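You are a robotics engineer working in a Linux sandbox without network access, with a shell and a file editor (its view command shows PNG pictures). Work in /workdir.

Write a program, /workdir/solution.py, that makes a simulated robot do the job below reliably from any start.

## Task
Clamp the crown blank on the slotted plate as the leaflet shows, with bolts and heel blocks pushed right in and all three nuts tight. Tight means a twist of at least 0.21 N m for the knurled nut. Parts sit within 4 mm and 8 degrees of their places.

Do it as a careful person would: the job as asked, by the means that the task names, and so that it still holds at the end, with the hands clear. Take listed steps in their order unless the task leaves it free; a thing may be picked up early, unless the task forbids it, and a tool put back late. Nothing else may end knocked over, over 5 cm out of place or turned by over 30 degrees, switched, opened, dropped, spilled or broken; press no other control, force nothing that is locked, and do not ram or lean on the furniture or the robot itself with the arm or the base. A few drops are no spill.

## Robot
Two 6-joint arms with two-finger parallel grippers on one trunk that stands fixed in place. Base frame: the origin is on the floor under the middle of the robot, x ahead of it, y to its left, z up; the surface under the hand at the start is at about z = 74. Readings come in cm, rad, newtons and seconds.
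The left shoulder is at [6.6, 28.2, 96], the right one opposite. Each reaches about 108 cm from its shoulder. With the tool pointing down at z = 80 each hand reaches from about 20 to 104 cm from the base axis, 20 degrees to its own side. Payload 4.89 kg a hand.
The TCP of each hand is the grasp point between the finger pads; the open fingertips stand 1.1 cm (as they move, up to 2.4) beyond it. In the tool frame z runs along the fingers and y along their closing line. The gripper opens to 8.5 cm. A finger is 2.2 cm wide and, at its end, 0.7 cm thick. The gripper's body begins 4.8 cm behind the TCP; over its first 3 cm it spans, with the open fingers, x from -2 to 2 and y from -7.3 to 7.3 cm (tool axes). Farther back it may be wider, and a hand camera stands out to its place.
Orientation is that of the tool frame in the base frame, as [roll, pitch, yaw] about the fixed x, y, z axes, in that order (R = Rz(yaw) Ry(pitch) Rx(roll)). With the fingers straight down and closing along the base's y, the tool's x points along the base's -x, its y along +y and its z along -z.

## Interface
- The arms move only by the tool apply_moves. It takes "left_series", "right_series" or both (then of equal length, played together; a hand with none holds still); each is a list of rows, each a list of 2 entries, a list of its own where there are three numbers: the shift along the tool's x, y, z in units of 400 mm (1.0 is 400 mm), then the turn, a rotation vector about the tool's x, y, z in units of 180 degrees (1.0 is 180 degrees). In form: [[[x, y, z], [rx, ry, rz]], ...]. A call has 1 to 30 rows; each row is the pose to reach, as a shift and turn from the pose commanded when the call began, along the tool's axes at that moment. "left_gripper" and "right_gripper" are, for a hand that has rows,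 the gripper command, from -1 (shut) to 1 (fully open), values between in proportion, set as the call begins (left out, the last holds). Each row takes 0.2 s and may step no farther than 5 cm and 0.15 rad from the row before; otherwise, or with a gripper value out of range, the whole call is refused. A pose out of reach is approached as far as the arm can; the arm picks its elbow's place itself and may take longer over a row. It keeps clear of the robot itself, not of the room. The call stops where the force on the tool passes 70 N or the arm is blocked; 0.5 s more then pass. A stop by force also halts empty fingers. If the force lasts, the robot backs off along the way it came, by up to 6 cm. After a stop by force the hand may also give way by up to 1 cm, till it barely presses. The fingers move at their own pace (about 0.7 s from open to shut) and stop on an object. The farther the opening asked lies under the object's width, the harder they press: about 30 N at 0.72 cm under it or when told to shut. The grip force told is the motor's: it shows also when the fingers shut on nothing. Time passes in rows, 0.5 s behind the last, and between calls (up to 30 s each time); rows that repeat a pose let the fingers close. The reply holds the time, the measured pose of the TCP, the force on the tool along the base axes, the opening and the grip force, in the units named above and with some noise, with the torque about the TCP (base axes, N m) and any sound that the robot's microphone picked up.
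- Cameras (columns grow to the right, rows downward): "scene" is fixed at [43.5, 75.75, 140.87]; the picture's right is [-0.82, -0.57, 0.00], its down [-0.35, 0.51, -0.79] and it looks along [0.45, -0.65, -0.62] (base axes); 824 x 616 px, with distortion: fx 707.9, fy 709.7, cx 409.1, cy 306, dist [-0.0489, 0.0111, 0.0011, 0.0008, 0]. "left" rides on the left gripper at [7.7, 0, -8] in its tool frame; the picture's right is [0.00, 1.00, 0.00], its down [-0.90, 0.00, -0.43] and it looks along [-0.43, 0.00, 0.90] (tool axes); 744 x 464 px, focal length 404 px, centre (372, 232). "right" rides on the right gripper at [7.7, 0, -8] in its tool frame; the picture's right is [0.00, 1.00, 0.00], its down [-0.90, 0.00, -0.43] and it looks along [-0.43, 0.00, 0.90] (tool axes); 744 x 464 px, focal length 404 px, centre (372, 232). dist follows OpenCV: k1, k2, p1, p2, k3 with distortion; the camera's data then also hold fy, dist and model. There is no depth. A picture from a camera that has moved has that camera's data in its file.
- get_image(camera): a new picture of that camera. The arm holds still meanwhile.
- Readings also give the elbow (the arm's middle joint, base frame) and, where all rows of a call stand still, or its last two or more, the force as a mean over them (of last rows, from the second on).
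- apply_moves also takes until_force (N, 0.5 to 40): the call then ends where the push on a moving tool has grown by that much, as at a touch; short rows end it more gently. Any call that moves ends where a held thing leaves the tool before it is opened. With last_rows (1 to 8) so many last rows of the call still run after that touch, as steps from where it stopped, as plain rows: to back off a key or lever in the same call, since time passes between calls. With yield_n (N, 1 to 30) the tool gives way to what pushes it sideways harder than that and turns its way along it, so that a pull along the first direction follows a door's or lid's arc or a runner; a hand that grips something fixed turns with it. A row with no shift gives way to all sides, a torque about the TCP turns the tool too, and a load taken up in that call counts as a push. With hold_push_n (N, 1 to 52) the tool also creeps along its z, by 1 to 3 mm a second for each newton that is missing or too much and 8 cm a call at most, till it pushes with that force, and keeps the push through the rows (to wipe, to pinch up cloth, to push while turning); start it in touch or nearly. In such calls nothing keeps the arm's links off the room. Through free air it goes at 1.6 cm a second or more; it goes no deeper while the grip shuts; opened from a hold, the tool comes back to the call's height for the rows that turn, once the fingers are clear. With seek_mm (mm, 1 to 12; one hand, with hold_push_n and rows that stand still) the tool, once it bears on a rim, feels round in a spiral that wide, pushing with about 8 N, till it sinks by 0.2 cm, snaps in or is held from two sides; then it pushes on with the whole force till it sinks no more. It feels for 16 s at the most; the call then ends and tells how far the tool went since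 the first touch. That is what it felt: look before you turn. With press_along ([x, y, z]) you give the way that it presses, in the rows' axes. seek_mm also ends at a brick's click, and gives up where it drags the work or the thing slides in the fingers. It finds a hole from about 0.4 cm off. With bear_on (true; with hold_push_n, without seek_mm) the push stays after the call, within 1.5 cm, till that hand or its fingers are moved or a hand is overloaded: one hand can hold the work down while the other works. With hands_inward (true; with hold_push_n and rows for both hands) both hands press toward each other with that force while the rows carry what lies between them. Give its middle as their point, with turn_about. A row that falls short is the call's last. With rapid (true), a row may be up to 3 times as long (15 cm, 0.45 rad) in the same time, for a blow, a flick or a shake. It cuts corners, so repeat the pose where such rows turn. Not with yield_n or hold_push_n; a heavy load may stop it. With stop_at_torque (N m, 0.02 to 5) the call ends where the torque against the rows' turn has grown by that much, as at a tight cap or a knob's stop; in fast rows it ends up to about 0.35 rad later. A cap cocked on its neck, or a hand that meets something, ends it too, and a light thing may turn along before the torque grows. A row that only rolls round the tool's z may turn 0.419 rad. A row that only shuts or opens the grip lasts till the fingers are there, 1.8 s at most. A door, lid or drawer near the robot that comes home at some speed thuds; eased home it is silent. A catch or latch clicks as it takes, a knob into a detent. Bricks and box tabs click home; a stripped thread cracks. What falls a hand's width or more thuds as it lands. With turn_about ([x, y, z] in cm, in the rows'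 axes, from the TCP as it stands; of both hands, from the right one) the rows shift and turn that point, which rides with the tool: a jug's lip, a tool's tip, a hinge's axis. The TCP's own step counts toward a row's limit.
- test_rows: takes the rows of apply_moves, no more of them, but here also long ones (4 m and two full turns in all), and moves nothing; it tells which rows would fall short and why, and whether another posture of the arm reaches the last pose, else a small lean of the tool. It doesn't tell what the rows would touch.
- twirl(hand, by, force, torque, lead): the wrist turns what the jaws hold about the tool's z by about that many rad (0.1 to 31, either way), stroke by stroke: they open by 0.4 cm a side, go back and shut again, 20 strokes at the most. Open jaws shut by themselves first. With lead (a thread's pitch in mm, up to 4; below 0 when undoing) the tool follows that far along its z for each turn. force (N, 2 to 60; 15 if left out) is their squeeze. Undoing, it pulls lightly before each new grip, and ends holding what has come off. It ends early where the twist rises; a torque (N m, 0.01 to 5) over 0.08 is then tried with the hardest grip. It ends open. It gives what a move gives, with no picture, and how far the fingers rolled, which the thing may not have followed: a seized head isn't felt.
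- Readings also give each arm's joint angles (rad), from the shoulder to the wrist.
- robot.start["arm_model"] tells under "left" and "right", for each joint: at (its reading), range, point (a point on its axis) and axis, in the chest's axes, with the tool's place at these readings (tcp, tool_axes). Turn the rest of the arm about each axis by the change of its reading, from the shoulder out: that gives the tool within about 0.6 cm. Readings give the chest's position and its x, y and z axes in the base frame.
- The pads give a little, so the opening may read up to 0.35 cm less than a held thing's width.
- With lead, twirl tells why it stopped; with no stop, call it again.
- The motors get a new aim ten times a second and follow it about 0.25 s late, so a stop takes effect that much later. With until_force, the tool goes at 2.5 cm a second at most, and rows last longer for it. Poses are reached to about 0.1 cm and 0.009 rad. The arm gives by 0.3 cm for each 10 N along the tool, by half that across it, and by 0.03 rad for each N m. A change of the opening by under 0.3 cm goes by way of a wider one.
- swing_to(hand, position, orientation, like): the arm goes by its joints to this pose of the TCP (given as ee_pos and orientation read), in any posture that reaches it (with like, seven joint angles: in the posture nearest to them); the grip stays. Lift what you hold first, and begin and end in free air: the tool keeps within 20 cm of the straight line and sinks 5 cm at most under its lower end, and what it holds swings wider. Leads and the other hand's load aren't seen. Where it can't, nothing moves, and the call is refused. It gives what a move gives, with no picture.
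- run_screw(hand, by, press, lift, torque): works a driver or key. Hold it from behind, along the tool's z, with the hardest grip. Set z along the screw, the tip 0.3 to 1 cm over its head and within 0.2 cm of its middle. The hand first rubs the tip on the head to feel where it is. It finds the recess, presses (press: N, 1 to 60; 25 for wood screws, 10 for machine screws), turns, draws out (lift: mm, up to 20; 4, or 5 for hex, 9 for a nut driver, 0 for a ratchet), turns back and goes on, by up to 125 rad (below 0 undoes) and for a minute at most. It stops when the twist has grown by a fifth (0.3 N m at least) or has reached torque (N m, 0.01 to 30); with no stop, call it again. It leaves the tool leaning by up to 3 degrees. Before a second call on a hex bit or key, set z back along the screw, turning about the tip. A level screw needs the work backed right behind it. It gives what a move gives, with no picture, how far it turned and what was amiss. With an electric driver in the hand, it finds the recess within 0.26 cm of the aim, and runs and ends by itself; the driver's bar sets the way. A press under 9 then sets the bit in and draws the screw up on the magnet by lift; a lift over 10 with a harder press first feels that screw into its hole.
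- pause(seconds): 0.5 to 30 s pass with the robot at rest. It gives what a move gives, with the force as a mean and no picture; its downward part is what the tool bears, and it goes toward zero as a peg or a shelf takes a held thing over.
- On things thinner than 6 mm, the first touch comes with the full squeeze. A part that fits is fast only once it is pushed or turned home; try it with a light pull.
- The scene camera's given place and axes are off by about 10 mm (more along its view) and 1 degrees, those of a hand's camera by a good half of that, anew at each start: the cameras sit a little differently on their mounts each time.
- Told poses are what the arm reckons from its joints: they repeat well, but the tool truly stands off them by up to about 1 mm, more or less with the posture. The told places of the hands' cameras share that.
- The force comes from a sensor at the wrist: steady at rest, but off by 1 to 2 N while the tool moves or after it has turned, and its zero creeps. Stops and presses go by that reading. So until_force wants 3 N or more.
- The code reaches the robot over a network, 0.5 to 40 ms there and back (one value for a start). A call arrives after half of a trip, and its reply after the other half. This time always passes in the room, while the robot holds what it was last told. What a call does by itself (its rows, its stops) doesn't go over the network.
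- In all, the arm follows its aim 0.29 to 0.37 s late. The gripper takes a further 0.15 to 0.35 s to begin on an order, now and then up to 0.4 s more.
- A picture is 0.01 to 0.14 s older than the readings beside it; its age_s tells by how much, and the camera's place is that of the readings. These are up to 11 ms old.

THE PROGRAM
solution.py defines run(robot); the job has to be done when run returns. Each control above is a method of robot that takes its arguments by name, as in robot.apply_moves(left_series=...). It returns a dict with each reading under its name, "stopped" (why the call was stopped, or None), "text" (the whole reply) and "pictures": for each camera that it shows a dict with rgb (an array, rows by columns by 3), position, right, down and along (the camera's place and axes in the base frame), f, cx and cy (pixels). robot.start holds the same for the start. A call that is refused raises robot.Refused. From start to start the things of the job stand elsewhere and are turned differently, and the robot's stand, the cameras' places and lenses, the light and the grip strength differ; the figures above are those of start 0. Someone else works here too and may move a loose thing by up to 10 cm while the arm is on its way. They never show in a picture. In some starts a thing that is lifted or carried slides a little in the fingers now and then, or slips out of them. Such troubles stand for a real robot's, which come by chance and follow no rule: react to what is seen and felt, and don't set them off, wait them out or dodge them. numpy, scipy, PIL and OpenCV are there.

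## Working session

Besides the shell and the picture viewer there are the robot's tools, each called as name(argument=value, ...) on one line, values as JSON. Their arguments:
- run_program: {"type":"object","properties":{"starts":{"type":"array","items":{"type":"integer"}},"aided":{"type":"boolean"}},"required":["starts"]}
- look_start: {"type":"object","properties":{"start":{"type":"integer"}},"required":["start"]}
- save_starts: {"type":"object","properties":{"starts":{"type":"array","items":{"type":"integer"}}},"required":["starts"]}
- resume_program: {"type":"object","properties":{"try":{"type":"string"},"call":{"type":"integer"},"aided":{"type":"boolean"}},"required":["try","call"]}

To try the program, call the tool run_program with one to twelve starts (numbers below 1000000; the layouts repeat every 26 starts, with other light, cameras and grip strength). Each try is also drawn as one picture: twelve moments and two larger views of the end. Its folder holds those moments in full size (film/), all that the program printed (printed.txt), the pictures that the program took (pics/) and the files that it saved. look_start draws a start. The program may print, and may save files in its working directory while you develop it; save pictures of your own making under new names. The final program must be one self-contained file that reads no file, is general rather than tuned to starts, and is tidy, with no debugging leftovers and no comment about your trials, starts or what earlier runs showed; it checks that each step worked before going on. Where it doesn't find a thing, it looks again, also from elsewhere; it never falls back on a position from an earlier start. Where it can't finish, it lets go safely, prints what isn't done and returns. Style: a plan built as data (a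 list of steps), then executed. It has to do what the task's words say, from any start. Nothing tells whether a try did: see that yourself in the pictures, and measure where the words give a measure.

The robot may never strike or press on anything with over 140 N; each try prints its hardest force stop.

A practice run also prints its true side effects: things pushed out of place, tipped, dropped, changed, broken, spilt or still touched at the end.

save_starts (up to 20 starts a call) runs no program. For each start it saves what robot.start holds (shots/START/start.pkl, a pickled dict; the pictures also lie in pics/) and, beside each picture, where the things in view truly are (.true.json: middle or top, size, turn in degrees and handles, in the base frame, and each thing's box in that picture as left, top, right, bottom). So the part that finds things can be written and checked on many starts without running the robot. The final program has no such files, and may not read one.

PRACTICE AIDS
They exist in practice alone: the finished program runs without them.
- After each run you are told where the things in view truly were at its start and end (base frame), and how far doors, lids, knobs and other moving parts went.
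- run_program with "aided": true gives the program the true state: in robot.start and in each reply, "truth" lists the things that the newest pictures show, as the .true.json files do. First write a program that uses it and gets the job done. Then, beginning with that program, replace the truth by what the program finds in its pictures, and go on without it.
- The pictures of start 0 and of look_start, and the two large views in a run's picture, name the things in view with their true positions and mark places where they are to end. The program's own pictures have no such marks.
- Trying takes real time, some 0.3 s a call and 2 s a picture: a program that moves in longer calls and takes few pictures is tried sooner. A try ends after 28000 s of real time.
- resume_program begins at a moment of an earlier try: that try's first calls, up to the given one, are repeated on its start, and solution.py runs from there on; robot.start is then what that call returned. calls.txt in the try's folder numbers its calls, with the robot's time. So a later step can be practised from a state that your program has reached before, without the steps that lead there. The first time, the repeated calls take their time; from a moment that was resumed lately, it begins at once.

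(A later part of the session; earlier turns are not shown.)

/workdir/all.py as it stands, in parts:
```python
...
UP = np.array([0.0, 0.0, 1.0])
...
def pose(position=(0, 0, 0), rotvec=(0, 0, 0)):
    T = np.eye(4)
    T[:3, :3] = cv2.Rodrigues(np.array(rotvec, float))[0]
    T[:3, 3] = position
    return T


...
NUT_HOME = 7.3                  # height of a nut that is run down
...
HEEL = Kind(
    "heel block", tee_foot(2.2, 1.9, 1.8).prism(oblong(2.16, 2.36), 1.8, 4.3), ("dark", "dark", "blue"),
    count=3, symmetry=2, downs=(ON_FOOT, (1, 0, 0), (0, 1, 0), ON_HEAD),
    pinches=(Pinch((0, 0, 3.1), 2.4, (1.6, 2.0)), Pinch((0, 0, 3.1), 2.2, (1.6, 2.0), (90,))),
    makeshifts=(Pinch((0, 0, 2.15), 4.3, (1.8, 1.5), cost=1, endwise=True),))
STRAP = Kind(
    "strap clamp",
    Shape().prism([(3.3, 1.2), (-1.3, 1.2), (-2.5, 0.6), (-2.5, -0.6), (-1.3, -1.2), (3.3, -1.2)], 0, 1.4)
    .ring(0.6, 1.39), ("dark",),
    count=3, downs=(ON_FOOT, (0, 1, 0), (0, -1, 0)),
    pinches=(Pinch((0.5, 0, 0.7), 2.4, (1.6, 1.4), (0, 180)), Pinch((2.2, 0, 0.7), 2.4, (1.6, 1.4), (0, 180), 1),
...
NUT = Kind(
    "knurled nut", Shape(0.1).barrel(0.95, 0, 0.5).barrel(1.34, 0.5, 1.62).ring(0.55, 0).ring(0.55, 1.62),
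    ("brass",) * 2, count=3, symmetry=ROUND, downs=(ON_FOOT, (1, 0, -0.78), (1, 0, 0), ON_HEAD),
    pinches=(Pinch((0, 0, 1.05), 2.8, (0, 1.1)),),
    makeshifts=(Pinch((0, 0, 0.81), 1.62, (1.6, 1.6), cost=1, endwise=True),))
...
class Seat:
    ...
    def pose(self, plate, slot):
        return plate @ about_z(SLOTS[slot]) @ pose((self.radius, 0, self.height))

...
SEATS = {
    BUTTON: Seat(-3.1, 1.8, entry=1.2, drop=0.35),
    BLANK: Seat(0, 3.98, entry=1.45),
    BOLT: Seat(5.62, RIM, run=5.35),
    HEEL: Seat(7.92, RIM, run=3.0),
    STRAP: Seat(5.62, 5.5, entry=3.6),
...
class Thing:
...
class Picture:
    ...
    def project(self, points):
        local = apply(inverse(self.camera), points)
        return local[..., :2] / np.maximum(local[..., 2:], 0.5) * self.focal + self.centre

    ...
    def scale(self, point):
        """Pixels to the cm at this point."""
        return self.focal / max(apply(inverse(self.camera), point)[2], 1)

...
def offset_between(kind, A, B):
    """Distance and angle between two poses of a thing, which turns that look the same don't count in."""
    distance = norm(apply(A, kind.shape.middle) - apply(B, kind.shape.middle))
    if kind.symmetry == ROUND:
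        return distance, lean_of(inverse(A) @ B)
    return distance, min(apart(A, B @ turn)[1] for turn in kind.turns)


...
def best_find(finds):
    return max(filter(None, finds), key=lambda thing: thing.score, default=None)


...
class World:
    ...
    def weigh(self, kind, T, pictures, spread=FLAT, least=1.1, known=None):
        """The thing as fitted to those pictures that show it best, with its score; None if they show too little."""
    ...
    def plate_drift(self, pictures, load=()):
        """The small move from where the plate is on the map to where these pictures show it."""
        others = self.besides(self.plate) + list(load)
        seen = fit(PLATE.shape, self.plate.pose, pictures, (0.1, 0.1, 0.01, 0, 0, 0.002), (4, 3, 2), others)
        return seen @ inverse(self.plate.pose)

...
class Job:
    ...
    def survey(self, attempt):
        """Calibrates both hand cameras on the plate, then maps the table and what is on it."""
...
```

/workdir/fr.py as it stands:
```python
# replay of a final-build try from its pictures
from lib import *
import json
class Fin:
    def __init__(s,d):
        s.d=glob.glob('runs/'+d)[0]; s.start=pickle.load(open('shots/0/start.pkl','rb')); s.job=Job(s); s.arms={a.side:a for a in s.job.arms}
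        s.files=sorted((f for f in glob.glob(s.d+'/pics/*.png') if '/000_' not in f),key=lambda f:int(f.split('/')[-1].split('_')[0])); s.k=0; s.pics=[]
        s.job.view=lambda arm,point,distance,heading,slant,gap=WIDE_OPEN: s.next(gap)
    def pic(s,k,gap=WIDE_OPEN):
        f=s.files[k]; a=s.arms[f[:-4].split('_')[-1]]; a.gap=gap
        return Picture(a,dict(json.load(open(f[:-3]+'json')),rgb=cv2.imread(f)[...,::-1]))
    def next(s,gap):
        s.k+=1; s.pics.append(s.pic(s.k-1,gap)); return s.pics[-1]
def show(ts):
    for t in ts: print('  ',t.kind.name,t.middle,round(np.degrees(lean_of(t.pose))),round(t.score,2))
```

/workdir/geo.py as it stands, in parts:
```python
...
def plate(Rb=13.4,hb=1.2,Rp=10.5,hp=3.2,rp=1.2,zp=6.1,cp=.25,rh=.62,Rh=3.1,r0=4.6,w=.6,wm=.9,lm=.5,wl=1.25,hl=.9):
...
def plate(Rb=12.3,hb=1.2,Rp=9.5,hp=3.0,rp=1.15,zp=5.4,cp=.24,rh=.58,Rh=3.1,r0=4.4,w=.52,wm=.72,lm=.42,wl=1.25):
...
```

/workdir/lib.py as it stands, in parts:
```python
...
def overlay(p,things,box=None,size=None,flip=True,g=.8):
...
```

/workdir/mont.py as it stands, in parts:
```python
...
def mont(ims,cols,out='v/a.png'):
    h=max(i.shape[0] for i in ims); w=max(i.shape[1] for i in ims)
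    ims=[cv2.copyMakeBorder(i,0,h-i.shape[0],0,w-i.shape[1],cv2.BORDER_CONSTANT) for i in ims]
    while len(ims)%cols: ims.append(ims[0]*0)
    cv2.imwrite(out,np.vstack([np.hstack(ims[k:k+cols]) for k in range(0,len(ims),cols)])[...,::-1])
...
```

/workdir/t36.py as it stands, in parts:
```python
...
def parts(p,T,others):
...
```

run_program(starts=[323,324,325,326,327,328,329,330,331,332,333,334])

```text
start 323: the program ran to its end; ended at 1135 s after 592 calls; force stops 0; side effects: none; picture: runs/030_start323/film.png
truly, at the start (base frame, cm): crown blank middle [75.2, -28.5, 75.9], turned -84.0 degrees; rest button middle [65.1, -39.7, 75.1], turned -78.0 degrees; tee bolt middle [94.4, 15.2, 77.9], turned -23.0 degrees; heel block middle [84.5, 8.9, 76.2], turned 18.0 degrees; strap clamp middle [67.5, 7.6, 74.7], turned 162.0 degrees; clamp washer middle [90.2, -23.1, 76.0], turned -88.0 degrees; rest button middle [93.7, -41.0, 75.1], turned 171.0 degrees; tee bolt middle [92.5, 19.4, 77.9], turned -19.0 degrees; heel block middle [79.7, 18.0, 76.2], turned 32.0 degrees; strap clamp middle [72.0, 22.9, 74.7], turned -88.0 degrees; clamp washer middle [90.4, -28.3, 76.0], turned -88.0 degrees; rest button middle [60.6, -26.4, 75.1], turned 103.0 degrees; tee bolt middle [86.8, 29.5, 77.9], turned 10.0 degrees; heel block middle [80.8, 28.1, 76.2], turned 24.0 degrees; strap clamp middle [64.7, 22.5, 74.7], turned -62.0 degrees; clamp washer middle [90.6, -33.5, 76.0], turned -88.0 degrees
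truly, at the end (base frame, cm): crown blank middle [83.0, -6.0, 79.8], turned -69.0 degrees; rest button middle [81.4, -8.7, 76.8], turned -11.0 degrees; tee bolt middle [77.4, -6.0, 79.2], turned -2.0 degrees; heel block middle [87.0, -12.9, 77.4], turned -60.0 degrees; strap clamp middle [86.0, -11.2, 80.2], turned -60.0 degrees; clamp washer middle [85.9, -1.1, 81.1], turned -79.0 degrees; tee bolt middle [85.8, -1.1, 79.2], turned 58.0 degrees; heel block middle [87.0, 0.9, 77.4], turned 59.0 degrees; strap clamp middle [77.0, -6.0, 80.2], turned 178.0 degrees; clamp washer middle [85.8, -10.9, 81.1], turned -93.0 degrees; tee bolt middle [85.8, -10.9, 79.2], turned -62.0 degrees; heel block middle [75.0, -6.0, 77.4], turned -1.0 degrees; strap clamp middle [86.1, -0.8, 80.2], turned 58.0 degrees; clamp washer middle [77.4, -6.0, 81.1], turned -65.0 degrees; knurled nut middle [77.4, -6.0, 82.1], turned -103.0 degrees; knurled nut middle [85.8, -10.8, 82.1], turned -168.0 degrees
The crown blank is clamped and all three nuts are tight.

start 324: the program ran to its end; ended at 1156 s after 605 calls; force stops 0; side effects: none; picture: runs/030_start324/film.png
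truly, at the start (base frame, cm): crown blank middle [78.7, -17.0, 75.9], turned -79.0 degrees; rest button middle [77.6, -8.6, 75.1], turned -49.0 degrees; tee bolt middle [78.5, 18.9, 77.9], turned 28.0 degrees; heel block middle [83.9, 20.6, 76.2], turned -15.0 degrees; strap clamp middle [66.9, 9.1, 74.7], turned -2.0 degrees; clamp washer middle [91.8, -16.2, 76.0], turned -85.0 degrees; rest button middle [75.2, -3.8, 76.3], turned 170.0 degrees; tee bolt middle [77.5, 26.0, 77.9], turned 14.0 degrees; heel block middle [89.9, 18.3, 76.2], turned -4.0 degrees; strap clamp middle [68.2, 26.4, 74.7], turned 166.0 degrees; clamp washer middle [92.3, -21.4, 76.0], turned -85.0 degrees; rest button middle [62.2, -24.7, 75.1], turned -132.0 degrees; tee bolt middle [77.5, 35.2, 77.9], turned 28.0 degrees; heel block middle [82.2, 27.4, 76.2], turned 28.0 degrees; strap clamp middle [64.3, 32.9, 74.7], turned -89.0 degrees; clamp washer middle [92.7, -26.6, 76.0], turned -85.0 degrees
truly, at the end (base frame, cm): crown blank middle [83.0, 4.0, 79.8], turned -64.0 degrees; tee bolt middle [77.4, 4.0, 79.2], turned -2.0 degrees; heel block middle [87.0, 10.9, 77.4], turned 60.0 degrees; strap clamp middle [86.0, -1.2, 80.2], turned -62.0 degrees; clamp washer middle [77.3, 4.0, 81.1], turned -108.0 degrees; rest button middle [81.5, 1.3, 76.8], turned 153.0 degrees; tee bolt middle [85.8, -0.8, 79.2], turned -62.0 degrees; heel block middle [87.0, -2.9, 77.4], turned -60.0 degrees; strap clamp middle [86.0, 9.2, 80.2], turned 60.0 degrees; clamp washer middle [85.8, 8.8, 81.1], turned -61.0 degrees; tee bolt middle [85.8, 8.9, 79.2], turned 58.0 degrees; heel block middle [75.0, 4.0, 77.4], turned -1.0 degrees; strap clamp middle [76.9, 4.0, 80.2], turned 179.0 degrees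; clamp washer middle [85.8, -0.9, 81.1], turned -95.0 degrees; knurled nut middle [77.4, 4.0, 82.1], turned 22.0 degrees; knurled nut middle [85.8, -0.8, 82.1], turned 131.0 degrees
seat the heel block of the near slot: the part slipped out of the fingers
The crown blank is clamped and all three nuts are tight.

start 325: the program ran to its end; ended at 1302 s after 668 calls; force stops 0; side effects: none; picture: runs/030_start325/film.png
truly, at the start (base frame, cm): crown blank middle [78.1, -17.7, 75.9], turned -90.0 degrees; rest button middle [83.7, -36.0, 74.7], turned 116.0 degrees; tee bolt middle [78.4, 21.0, 77.9], turned -7.0 degrees; heel block middle [77.9, 12.6, 76.2], turned 20.0 degrees; strap clamp middle [65.7, 16.8, 74.7], turned 99.0 degrees; clamp washer middle [91.7, -24.5, 76.0], turned -68.0 degrees; rest button middle [98.7, 1.4, 75.1], turned -68.0 degrees; tee bolt middle [91.0, 18.7, 77.9], turned -17.0 degrees; heel block middle [80.4, 25.5, 76.2], turned 17.0 degrees; strap clamp middle [70.6, 26.7, 74.7], turned -145.0 degrees; clamp washer middle [93.6, -29.3, 76.0], turned -68.0 degrees; rest button middle [67.6, -18.7, 75.1], turned -1.0 degrees; tee bolt middle [97.9, 22.7, 77.9], turned -21.0 degrees; heel block middle [78.1, 39.1, 76.2], turned -91.0 degrees; strap clamp middle [68.5, 41.7, 74.7], turned -117.0 degrees; clamp washer middle [95.5, -34.2, 76.0], turned -68.0 degrees
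truly, at the end (base frame, cm): crown blank middle [83.0, -1.0, 79.8], turned -89.0 degrees; tee bolt middle [85.8, -5.9, 79.2], turned -63.0 degrees; heel block middle [87.0, -7.9, 77.4], turned -61.0 degrees; strap clamp middle [86.0, -6.2, 80.2], turned -61.0 degrees; clamp washer middle [85.9, 3.9, 81.1], turned -52.0 degrees; rest button middle [81.5, -3.7, 76.8], turned -42.0 degrees; tee bolt middle [85.8, 3.9, 79.2], turned -122.0 degrees; heel block middle [87.0, 5.9, 77.4], turned 59.0 degrees; strap clamp middle [86.1, 4.2, 80.2], turned 58.0 degrees; clamp washer middle [85.8, -5.9, 81.1], turned -2.0 degrees; tee bolt middle [77.4, -1.0, 79.2], turned -2.0 degrees; heel block middle [75.0, -1.0, 77.4], turned 180.0 degrees; strap clamp middle [77.0, -1.0, 80.2], turned 178.0 degrees; clamp washer middle [77.4, -0.9, 81.1], turned -46.0 degrees; knurled nut middle [85.8, -5.8, 82.1], turned -87.0 degrees; knurled nut middle [77.4, -1.0, 82.1], turned -88.0 degrees
The crown blank is clamped and all three nuts are tight.

start 326: the program ran to its end; ended at 1113 s after 594 calls; force stops 0; side effects: none; picture: runs/030_start326/film.png
truly, at the start (base frame, cm): crown blank middle [76.7, -14.5, 75.9], turned -15.0 degrees; rest button middle [71.0, -35.7, 75.1], turned -59.0 degrees; tee bolt middle [97.3, 22.6, 77.9], turned 23.0 degrees; heel block middle [82.5, 17.8, 76.2], turned -61.0 degrees; strap clamp middle [61.9, 22.0, 74.7], turned 117.0 degrees; clamp washer middle [98.6, -10.4, 76.0], turned -119.0 degrees; rest button middle [69.3, 2.9, 75.1], turned 36.0 degrees; tee bolt middle [90.6, 17.8, 77.9], turned 27.0 degrees; heel block middle [80.1, 28.9, 76.2], turned -15.0 degrees; strap clamp middle [75.1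, 17.5, 74.7], turned -164.0 degrees; clamp washer middle [96.0, -14.9, 76.0], turned -119.0 degrees; rest button middle [97.3, -25.4, 75.1], turned 134.0 degrees; tee bolt middle [90.7, 29.7, 77.9], turned -26.0 degrees; heel block middle [75.7, 30.5, 76.2], turned -1.0 degrees; strap clamp middle [77.2, 35.4, 74.7], turned 180.0 degrees; clamp washer middle [93.5, -19.5, 76.0], turned -119.0 degrees
truly, at the end (base frame, cm): crown blank middle [83.0, 4.0, 79.8], turned -15.0 degrees; tee bolt middle [77.4, 4.0, 79.2], turned -2.0 degrees; heel block middle [75.0, 4.0, 77.4], turned -1.0 degrees; strap clamp middle [86.1, 9.2, 80.2], turned 57.0 degrees; clamp washer middle [77.4, 4.1, 81.1], turned -112.0 degrees; tee bolt middle [85.8, 8.9, 79.2], turned -122.0 degrees; heel block middle [87.0, 10.9, 77.4], turned 58.0 degrees; strap clamp middle [77.0, 4.1, 80.2], turned 177.0 degrees; clamp washer middle [85.9, 8.9, 81.1], turned -110.0 degrees; tee bolt middle [85.8, -0.9, 79.2], turned -63.0 degrees; heel block middle [87.0, -2.9, 77.4], turned -61.0 degrees; strap clamp middle [86.0, -1.3, 80.2], turned -61.0 degrees; clamp washer middle [85.8, -0.9, 81.1], turned -98.0 degrees; knurled nut middle [77.4, 4.0, 82.1], turned -8.0 degrees; knurled nut middle [85.8, -0.8, 82.1], turned -126.0 degrees; knurled nut middle [85.8, 8.8, 82.1], turned -42.0 degrees
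seat the strap clamp of the left slot: the part slipped out of the fingers
The crown blank is clamped and all three nuts are tight.

start 327: the program ran to its end; ended at 1115 s after 578 calls; force stops 0; side effects: none; picture: runs/030_start327/film.png
truly, at the start (base frame, cm): crown blank middle [77.1, -14.5, 75.9], turned -88.0 degrees; rest button middle [91.5, -3.1, 76.3], turned 135.0 degrees; tee bolt middle [91.4, 22.8, 77.9], turned 10.0 degrees; heel block middle [83.1, 23.9, 76.2], turned 4.0 degrees; strap clamp middle [67.5, 18.8, 74.7], turned 161.0 degrees; clamp washer middle [98.4, -19.4, 76.0], turned -106.0 degrees; rest button middle [64.4, -28.9, 75.1], turned -158.0 degrees; tee bolt middle [87.4, 18.5, 77.9], turned -5.0 degrees; heel block middle [79.4, 31.3, 76.2], turned 4.0 degrees; strap clamp middle [71.5, 28.2, 74.7], turned 172.0 degrees; clamp washer middle [96.9, -24.4, 76.0], turned -106.0 degrees; rest button middle [75.3, -35.5, 75.1], turned 82.0 degrees; tee bolt middle [89.4, 33.4, 77.9], turned -27.0 degrees; heel block middle [70.1, 35.4, 76.2], turned -38.0 degrees; strap clamp middle [65.2, 46.4, 74.7], turned -124.0 degrees; clamp washer middle [95.5, -29.4, 76.0], turned -106.0 degrees
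truly, at the end (base frame, cm): crown blank middle [83.0, 4.0, 79.8], turned -86.0 degrees; tee bolt middle [77.4, 4.0, 79.2], turned -2.0 degrees; heel block middle [87.0, 10.9, 77.4], turned 60.0 degrees; strap clamp middle [86.1, 9.2, 80.2], turned 59.0 degrees; clamp washer middle [77.3, 4.0, 81.1], turned -94.0 degrees; tee bolt middle [85.8, -0.9, 79.2], turned -63.0 degrees; heel block middle [87.0, -3.0, 77.4], turned -60.0 degrees; strap clamp middle [86.0, -1.3, 80.2], turned -61.0 degrees; clamp washer middle [85.9, 8.9, 81.1], turned -75.0 degrees; tee bolt middle [85.8, 8.9, 79.2], turned 58.0 degrees; heel block middle [75.0, 4.0, 77.4], turned -1.0 degrees; strap clamp middle [76.9, 4.0, 80.2], turned 178.0 degrees; clamp washer middle [85.8, -0.9, 81.1], turned -75.0 degrees; knurled nut middle [77.4, 4.0, 82.1], turned -91.0 degrees; knurled nut middle [85.8, 8.8, 82.1], turned -100.0 degrees; knurled nut middle [85.8, -0.8, 82.1], turned -80.0 degrees
seat the rest button of the left slot: the fingers did not close on the rest button as they should
The crown blank is clamped and all three nuts are tight.

start 328: the program ran to its end; ended at 1150 s after 576 calls; force stops 0; side effects: none; picture: runs/030_start328/film.png
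truly, at the start (base frame, cm): crown blank middle [73.1, -15.5, 75.9], turned -83.0 degrees; rest button middle [80.5, -14.6, 75.1], turned 53.0 degrees; tee bolt middle [83.3, 13.9, 77.9], turned -21.0 degrees; heel block middle [71.0, 9.2, 76.2], turned 142.0 degrees; strap clamp middle [63.4, 17.4, 74.7], turned 101.0 degrees; clamp washer middle [100.2, -22.8, 76.0], turned -95.0 degrees; rest button middle [96.2, -6.5, 75.1], turned 67.0 degrees; tee bolt middle [81.7, 21.7, 77.9], turned -24.0 degrees; heel block middle [72.4, 19.4, 76.2], turned 39.0 degrees; strap clamp middle [65.7, 27.6, 74.7], turned -150.0 degrees; clamp washer middle [99.8, -28.0, 76.0], turned -95.0 degrees; rest button middle [65.7, -14.1, 75.1], turned 128.0 degrees; tee bolt middle [90.8, 34.4, 77.9], turned -10.0 degrees; heel block middle [75.9, 31.0, 76.2], turned 35.0 degrees; strap clamp middle [67.2, 42.4, 74.7], turned -161.0 degrees; clamp washer middle [99.3, -33.2, 76.0], turned -95.0 degrees
truly, at the end (base frame, cm): crown blank middle [83.0, -1.0, 79.8], turned -83.0 degrees; rest button middle [81.4, -3.7, 76.8], turned 11.0 degrees; tee bolt middle [85.8, -5.8, 79.2], turned -62.0 degrees; heel block middle [87.0, 5.9, 77.4], turned -121.0 degrees; strap clamp middle [86.0, -6.2, 80.2], turned -61.0 degrees; clamp washer middle [77.4, -0.9, 81.1], turned -94.0 degrees; tee bolt middle [77.4, -1.0, 79.2], turned -2.0 degrees; heel block middle [87.0, -7.9, 77.4], turned -61.0 degrees; strap clamp middle [77.0, -1.0, 80.2], turned 178.0 degrees; clamp washer middle [85.9, 3.9, 81.1], turned -91.0 degrees; tee bolt middle [85.8, 3.9, 79.2], turned 58.0 degrees; heel block middle [75.0, -1.0, 77.4], turned -1.0 degrees; strap clamp middle [86.1, 4.2, 80.2], turned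 58.0 degrees; clamp washer middle [85.8, -5.9, 81.1], turned -63.0 degrees; knurled nut middle [85.8, -5.8, 82.1], turned 160.0 degrees; knurled nut middle [85.8, 3.8, 82.1], turned -73.0 degrees
seat the rest button of the near slot: the rest button is no longer where it was
The crown blank is clamped and all three nuts are tight.

start 329: the program ran to its end; ended at 1208 s after 614 calls; force stops 0; side effects: none; picture: runs/030_start329/film.png
truly, at the start (base frame, cm): crown blank middle [76.4, -31.4, 75.9], turned 127.0 degrees; rest button middle [87.7, -48.7, 75.1], turned 46.0 degrees; tee bolt middle [96.6, 9.6, 77.9], turned -6.0 degrees; heel block middle [75.8, 12.0, 76.2], turned -4.0 degrees; strap clamp middle [78.0, 3.9, 74.7], turned -152.0 degrees; clamp washer middle [92.0, -32.3, 76.0], turned -92.0 degrees; rest button middle [96.7, -24.3, 75.1], turned 98.0 degrees; tee bolt middle [94.9, 1.1, 77.9], turned 40.0 degrees; heel block middle [83.0, 15.1, 76.2], turned -37.0 degrees; strap clamp middle [67.5, 11.9, 74.7], turned 150.0 degrees; clamp washer middle [91.8, -37.5, 76.0], turned -92.0 degrees; rest button middle [85.9, -26.8, 75.1], turned 133.0 degrees; tee bolt middle [95.9, 16.5, 77.9], turned 11.0 degrees; heel block middle [75.5, 23.4, 76.2], turned 12.0 degrees; strap clamp middle [68.7, 25.8, 74.7], turned -129.0 degrees; clamp washer middle [91.6, -42.7, 76.0], turned -92.0 degrees
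truly, at the end (base frame, cm): crown blank middle [83.0, -11.0, 79.8], turned 142.0 degrees; tee bolt middle [77.4, -11.0, 79.2], turned -2.0 degrees; heel block middle [87.0, -17.9, 77.4], turned -61.0 degrees; strap clamp middle [86.1, -5.8, 80.2], turned 57.0 degrees; clamp washer middle [77.4, -10.9, 81.1], turned -76.0 degrees; tee bolt middle [85.8, -15.8, 79.2], turned -62.0 degrees; heel block middle [75.0, -11.0, 77.4], turned 0.0 degrees; strap clamp middle [86.0, -16.2, 80.2], turned -61.0 degrees; clamp washer middle [85.9, -6.2, 81.1], turned -66.0 degrees; rest button middle [81.4, -13.7, 76.8], turned 179.0 degrees; tee bolt middle [85.8, -6.1, 79.2], turned 58.0 degrees; heel block middle [87.0, -4.0, 77.4], turned 59.0 degrees; strap clamp middle [77.0, -10.9, 80.2], turned 178.0 degrees; clamp washer middle [85.8, -15.9, 81.1], turned -92.0 degrees; knurled nut middle [77.4, -11.0, 82.1], turned -102.0 degrees; knurled nut middle [85.8, -15.8, 82.1], turned -128.0 degrees
The crown blank is clamped and all three nuts are tight.

start 330: the program ran to its end; ended at 1148 s after 603 calls; force stops 0; side effects: none; picture: runs/030_start330/film.png
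truly, at the start (base frame, cm): crown blank middle [69.1, -11.4, 75.9], turned -71.0 degrees; rest button middle [61.8, -32.4, 75.1], turned 136.0 degrees; tee bolt middle [82.8, 23.8, 77.9], turned 23.0 degrees; heel block middle [80.9, 12.8, 76.2], turned 22.0 degrees; strap clamp middle [65.5, 16.0, 74.7], turned 95.0 degrees; clamp washer middle [87.9, -19.5, 76.0], turned -80.0 degrees; rest button middle [90.2, -38.2, 75.1], turned 140.0 degrees; tee bolt middle [92.3, 23.1, 77.9], turned 4.0 degrees; heel block middle [89.0, 14.0, 76.2], turned 17.0 degrees; strap clamp middle [74.4, 16.9, 74.7], turned 156.0 degrees; clamp washer middle [88.8, -24.6, 76.0], turned -80.0 degrees; rest button middle [96.0, -1.9, 75.1], turned 62.0 degrees; tee bolt middle [99.4, 23.5, 77.9], turned 15.0 degrees; heel block middle [76.7, 22.9, 76.2], turned 16.0 degrees; strap clamp middle [74.9, 39.7, 74.7], turned 24.0 degrees; clamp washer middle [89.7, -29.8, 76.0], turned -80.0 degrees
truly, at the end (base frame, cm): crown blank middle [83.0, -1.0, 79.8], turned -64.0 degrees; tee bolt middle [85.8, 3.9, 79.2], turned 58.0 degrees; heel block middle [87.0, -7.9, 77.4], turned -60.0 degrees; strap clamp middle [86.0, -6.3, 80.2], turned -62.0 degrees; clamp washer middle [85.9, 3.9, 81.1], turned -73.0 degrees; tee bolt middle [77.4, -1.0, 79.2], turned -2.0 degrees; heel block middle [75.0, -1.0, 77.4], turned 0.0 degrees; strap clamp middle [77.0, -1.0, 80.2], turned 178.0 degrees; clamp washer middle [85.8, -5.9, 81.1], turned -95.0 degrees; tee bolt middle [85.8, -5.9, 79.2], turned -63.0 degrees; heel block middle [87.0, 5.9, 77.4], turned 59.0 degrees; strap clamp middle [86.1, 4.2, 80.2], turned 58.0 degrees; clamp washer middle [77.4, -0.9, 81.1], turned -46.0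 degrees; knurled nut middle [85.8, -5.8, 82.1], turned 59.0 degrees; knurled nut middle [77.4, -1.0, 82.1], turned -62.0 degrees; knurled nut middle [85.8, 3.8, 82.1], turned -61.0 degrees
seat the crown blank: the part slipped out of the fingers
seat the tee bolt of the near slot: the tee bolt has slid in the fingers
The crown blank is clamped and all three nuts are tight.

start 331: the program ran to its end; ended at 1112 s after 604 calls; force stops 0; side effects: none; picture: runs/030_start331/film.png
truly, at the start (base frame, cm): crown blank middle [77.5, -9.4, 75.9], turned -81.0 degrees; rest button middle [73.5, 4.0, 76.3], turned 64.0 degrees; tee bolt middle [76.3, 31.0, 77.9], turned -10.0 degrees; heel block middle [81.6, 24.5, 76.2], turned 81.0 degrees; strap clamp middle [66.9, 20.2, 74.7], turned -143.0 degrees; clamp washer middle [101.0, -13.7, 76.0], turned -122.0 degrees; rest button middle [61.7, -15.1, 75.1], turned -125.0 degrees; tee bolt middle [86.4, 27.9, 77.9], turned -39.0 degrees; heel block middle [86.9, 22.2, 76.2], turned -6.0 degrees; strap clamp middle [67.0, 35.2, 74.7], turned -160.0 degrees; clamp washer middle [98.2, -18.1, 76.0], turned -122.0 degrees; rest button middle [70.8, 8.8, 76.3], turned 131.0 degrees; tee bolt middle [94.9, 30.3, 77.9], turned 15.0 degrees; heel block middle [78.7, 39.9, 76.2], turned -23.0 degrees; strap clamp middle [79.8, 48.2, 74.7], turned -34.0 degrees; clamp washer middle [95.5, -22.5, 76.0], turned -122.0 degrees
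truly, at the end (base frame, cm): crown blank middle [83.0, 9.0, 79.8], turned -66.0 degrees; tee bolt middle [85.8, 4.1, 79.2], turned -63.0 degrees; heel block middle [75.0, 9.0, 77.4], turned 0.0 degrees; strap clamp middle [77.0, 9.0, 80.2], turned 178.0 degrees; clamp washer middle [77.3, 9.1, 81.1], turned -109.0 degrees; tee bolt middle [85.8, 13.9, 79.2], turned 58.0 degrees; heel block middle [87.0, 2.0, 77.4], turned -60.0 degrees; strap clamp middle [86.1, 14.2, 80.2], turned 59.0 degrees; clamp washer middle [85.9, 13.8, 81.1], turned -92.0 degrees; tee bolt middle [77.4, 9.0, 79.2], turned -2.0 degrees; heel block middle [87.0, 15.9, 77.4], turned 60.0 degrees; strap clamp middle [86.0, 3.8, 80.2], turned -62.0 degrees; clamp washer middle [85.8, 4.1, 81.1], turned -100.0 degrees; knurled nut middle [85.8, 13.8, 82.1], turned -65.0 degrees; knurled nut middle [77.4, 9.0, 82.1], turned -2.0 degrees; knurled nut middle [85.8, 4.2, 82.1], turned 87.0 degrees
The crown blank is clamped and all three nuts are tight.

start 332: the program ran to its end; ended at 1113 s after 592 calls; force stops 0; side effects: none; picture: runs/030_start332/film.png
truly, at the start (base frame, cm): crown blank middle [77.5, -13.6, 75.9], turned 111.0 degrees; rest button middle [62.1, -5.8, 75.1], turned -42.0 degrees; tee bolt middle [85.8, 23.6, 77.9], turned 11.0 degrees; heel block middle [83.4, 29.9, 76.2], turned -35.0 degrees; strap clamp middle [68.7, 27.5, 74.7], turned 83.0 degrees; clamp washer middle [96.1, -9.9, 76.0], turned -87.0 degrees; rest button middle [69.9, -21.5, 75.1], turned 174.0 degrees; tee bolt middle [97.3, 26.7, 77.9], turned -25.0 degrees; heel block middle [76.0, 26.1, 76.2], turned -19.0 degrees; strap clamp middle [76.7, 37.7, 74.7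], turned -84.0 degrees; clamp washer middle [96.4, -15.1, 76.0], turned -87.0 degrees; rest button middle [62.5, -11.2, 75.1], turned -163.0 degrees; tee bolt middle [90.0, 35.7, 77.9], turned 30.0 degrees; heel block middle [83.1, 36.2, 76.2], turned 4.0 degrees; strap clamp middle [66.6, 50.0, 74.7], turned 146.0 degrees; clamp washer middle [96.7, -20.3, 76.0], turned -87.0 degrees
truly, at the end (base frame, cm): crown blank middle [83.0, 9.0, 79.8], turned 127.0 degrees; tee bolt middle [85.8, 4.2, 79.2], turned -62.0 degrees; heel block middle [75.0, 9.0, 77.4], turned 0.0 degrees; strap clamp middle [86.0, 3.8, 80.2], turned -61.0 degrees; clamp washer middle [77.4, 9.1, 81.1], turned -74.0 degrees; tee bolt middle [77.4, 9.0, 79.2], turned -2.0 degrees; heel block middle [87.0, 15.9, 77.4], turned 59.0 degrees; strap clamp middle [86.1, 14.2, 80.2], turned 58.0 degrees; clamp washer middle [85.9, 13.9, 81.1], turned -64.0 degrees; tee bolt middle [85.8, 13.9, 79.2], turned 58.0 degrees; heel block middle [87.0, 2.0, 77.4], turned -60.0 degrees; strap clamp middle [77.0, 9.1, 80.2], turned 178.0 degrees; clamp washer middle [85.8, 4.1, 81.1], turned -59.0 degrees; knurled nut middle [77.4, 9.0, 82.1], turned -110.0 degrees; knurled nut middle [85.8, 13.8, 82.1], turned 158.0 degrees; knurled nut middle [85.8, 4.2, 82.1], turned 49.0 degrees
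The crown blank is clamped and all three nuts are tight.

start 333: the program ran to its end; ended at 1203 s after 621 calls; force stops 0; side effects: none; picture: runs/030_start333/film.png
truly, at the start (base frame, cm): crown blank middle [68.1, -13.2, 75.9], turned -76.0 degrees; rest button middle [93.1, 9.4, 75.1], turned 103.0 degrees; tee bolt middle [86.8, 12.4, 77.9], turned -35.0 degrees; heel block middle [72.6, 18.3, 76.2], turned 33.0 degrees; strap clamp middle [69.1, 7.1, 74.7], turned -176.0 degrees; clamp washer middle [94.9, -15.5, 76.0], turned -90.0 degrees; rest button middle [101.0, -25.5, 75.1], turned 64.0 degrees; tee bolt middle [95.5, 19.6, 77.9], turned -24.0 degrees; heel block middle [80.7, 24.2, 76.2], turned 3.0 degrees; strap clamp middle [77.2, 12.9, 74.7], turned 17.0 degrees; clamp washer middle [94.9, -20.7, 76.0], turned -90.0 degrees; rest button middle [82.9, -31.6, 75.1], turned 9.0 degrees; tee bolt middle [93.8, 34.2, 77.9], turned -31.0 degrees; heel block middle [87.2, 36.7, 76.2], turned 3.0 degrees; strap clamp middle [74.7, 41.3, 74.7], turned -35.0 degrees; clamp washer middle [95.0, -25.9, 76.0], turned -90.0 degrees
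truly, at the end (base frame, cm): crown blank middle [83.0, -1.0, 79.8], turned -76.0 degrees; rest button middle [81.4, -3.7, 76.8], turned 11.0 degrees; tee bolt middle [85.8, 3.9, 79.2], turned 58.0 degrees; heel block middle [87.0, -7.9, 77.4], turned -61.0 degrees; strap clamp middle [85.9, -6.3, 80.2], turned -63.0 degrees; clamp washer middle [77.4, -0.9, 81.1], turned -91.0 degrees; tee bolt middle [85.8, -5.9, 79.2], turned -63.0 degrees; heel block middle [75.0, -1.0, 77.4], turned -1.0 degrees; strap clamp middle [77.0, -1.0, 80.2], turned 179.0 degrees; clamp washer middle [85.9, 3.9, 81.1], turned -65.0 degrees; tee bolt middle [77.4, -1.0, 79.2], turned -2.0 degrees; heel block middle [87.0, 5.9, 77.4], turned 60.0 degrees; strap clamp middle [86.0, 4.2, 80.2], turned 58.0 degrees; clamp washer middle [85.8, -5.9, 81.1], turned -66.0 degrees; knurled nut middle [77.4, -1.0, 82.1], turned -23.0 degrees; knurled nut middle [85.8, 3.8, 82.1], turned -73.0 degrees
The crown blank is clamped and all three nuts are tight.

start 334: the program ran to its end; ended at 1176 s after 614 calls; force stops 0; side effects: none; picture: runs/030_start334/film.png
truly, at the start (base frame, cm): crown blank middle [77.1, -21.8, 75.9], turned -86.0 degrees; rest button middle [73.3, -14.7, 75.1], turned -58.0 degrees; tee bolt middle [86.9, 19.5, 77.9], turned -15.0 degrees; heel block middle [72.3, 7.7, 76.2], turned -33.0 degrees; strap clamp middle [64.6, 21.6, 74.7], turned 157.0 degrees; clamp washer middle [91.0, -20.8, 76.0], turned -90.0 degrees; rest button middle [74.4, -7.2, 76.3], turned -109.0 degrees; tee bolt middle [80.5, 13.4, 77.9], turned 0.0 degrees; heel block middle [90.4, 12.0, 76.2], turned -34.0 degrees; strap clamp middle [73.2, 25.7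, 74.7], turned -14.0 degrees; clamp washer middle [91.0, -26.0, 76.0], turned -90.0 degrees; rest button middle [95.3, -29.3, 75.1], turned -95.0 degrees; tee bolt middle [84.7, 34.0, 77.9], turned 2.0 degrees; heel block middle [94.0, 34.6, 76.2], turned 31.0 degrees; strap clamp middle [70.3, 39.2, 74.7], turned -178.0 degrees; clamp washer middle [91.0, -31.2, 76.0], turned -90.0 degrees
truly, at the end (base frame, cm): crown blank middle [83.0, -1.0, 79.8], turned -71.0 degrees; tee bolt middle [77.4, -1.0, 79.2], turned -2.0 degrees; heel block middle [87.0, -7.9, 77.4], turned -61.0 degrees; strap clamp middle [86.0, -6.2, 80.2], turned -61.0 degrees; clamp washer middle [85.8, -5.9, 81.1], turned -106.0 degrees; rest button middle [81.5, -3.7, 76.8], turned -115.0 degrees; tee bolt middle [85.8, -5.8, 79.2], turned -63.0 degrees; heel block middle [87.0, 6.0, 77.4], turned 59.0 degrees; strap clamp middle [86.1, 4.2, 80.2], turned 58.0 degrees; clamp washer middle [85.9, 3.8, 81.1], turned -61.0 degrees; tee bolt middle [85.8, 3.9, 79.2], turned 58.0 degrees; heel block middle [75.0, -1.0, 77.4], turned 180.0 degrees; strap clamp middle [77.0, -1.0, 80.2], turned 178.0 degrees; clamp washer middle [77.4, -0.9, 81.1], turned -78.0 degrees; knurled nut middle [77.4, -1.0, 82.1], turned -86.0 degrees; knurled nut middle [85.8, -5.8, 82.1], turned -147.0 degrees
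seat the heel block of the near slot: the part slipped out of the fingers
The crown blank is clamped and all three nuts are tight.
```

```bash
cd /workdir; cat > t51.py <<'E'
# end views + measured offsets of the finished clamp
from fr import *
ims=[]
for pat in sys.argv[1:]:
  for d in sorted(glob.glob('runs/'+pat)):
    r=Fin(d[5:]); w=r.job.world; w.take_stock=lambda p:0; w.find_leaflet=lambda p:0; r.job.survey(0)
    ps=[r.pic(len(r.files)-3+i,g) for i,g in enumerate((8.5,5,2.5))]
    S=dict(SEATS); S[NUT]=replace(SEATS[NUT],height=NUT_HOME); parts={(k,s):Thing(k,S[k].pose(w.plate.pose,s),True) for k in S for s in range(k.count)}; w.things+=parts.values()
    P=w.plate_drift(ps)@w.plate.pose; o={}
    for (k,s),h in parts.items():
        if k in (HEEL,STRAP,NUT):
            due=S[k].pose(P,s); t=best_find(w.weigh(k,due@pose((dx,0,0)),ps,(.5,.5,.3*(k is NUT),0,0,.2),least=.3,known=h) for dx in (0,.3)); o.setdefault(k.name[:5],[]).append(offset_between(k,due,t.pose))
    print(d[5:].replace('_start','_'),{k:'%.1fmm %.0fdeg'%tuple(np.max(v,0)*(10,57.3)) for k,v in o.items()})
    p=ps[1]; c=p.project(w.plate.middle+2*UP); s=11.5*p.scale(w.plate.middle+2*UP); im=overlay(p,[],(*(c-s),*(c+s)),340)[:340,:340].copy(); cv2.putText(im,d[-3:],(3,16),0,.6,(255,255,0)); ims.append(im)
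mont(ims,4 if len(ims)<13 else 5)
E
python3 t51.py '030*'
```

```text
030_323 {'heel ': '0.7mm 2deg', 'strap': '0.7mm 2deg', 'knurl': '0.8mm 0deg'}
030_324 {'heel ': '0.9mm 2deg', 'strap': '0.6mm 1deg', 'knurl': '0.8mm 0deg'}
030_325 {'heel ': '0.8mm 2deg', 'strap': '0.8mm 2deg', 'knurl': '0.8mm 0deg'}
030_326 {'heel ': '1.2mm 2deg', 'strap': '0.7mm 4deg', 'knurl': '0.8mm 0deg'}
030_327 {'heel ': '0.9mm 3deg', 'strap': '0.7mm 3deg', 'knurl': '0.9mm 0deg'}
030_328 {'heel ': '0.7mm 2deg', 'strap': '0.8mm 2deg', 'knurl': '0.8mm 0deg'}
030_329 {'heel ': '1.1mm 3deg', 'strap': '0.8mm 3deg', 'knurl': '0.7mm 0deg'}
030_330 {'heel ': '1.2mm 1deg', 'strap': '0.8mm 2deg', 'knurl': '0.7mm 0deg'}
030_331 {'heel ': '1.0mm 1deg', 'strap': '1.0mm 2deg', 'knurl': '0.5mm 0deg'}
030_332 {'heel ': '1.6mm 1deg', 'strap': '0.9mm 2deg', 'knurl': '0.7mm 0deg'}
030_333 {'heel ': '1.2mm 2deg', 'strap': '0.7mm 3deg', 'knurl': '0.5mm 0deg'}
030_334 {'heel ': '1.2mm 3deg', 'strap': '0.7mm 3deg', 'knurl': '0.7mm 0deg'}
```

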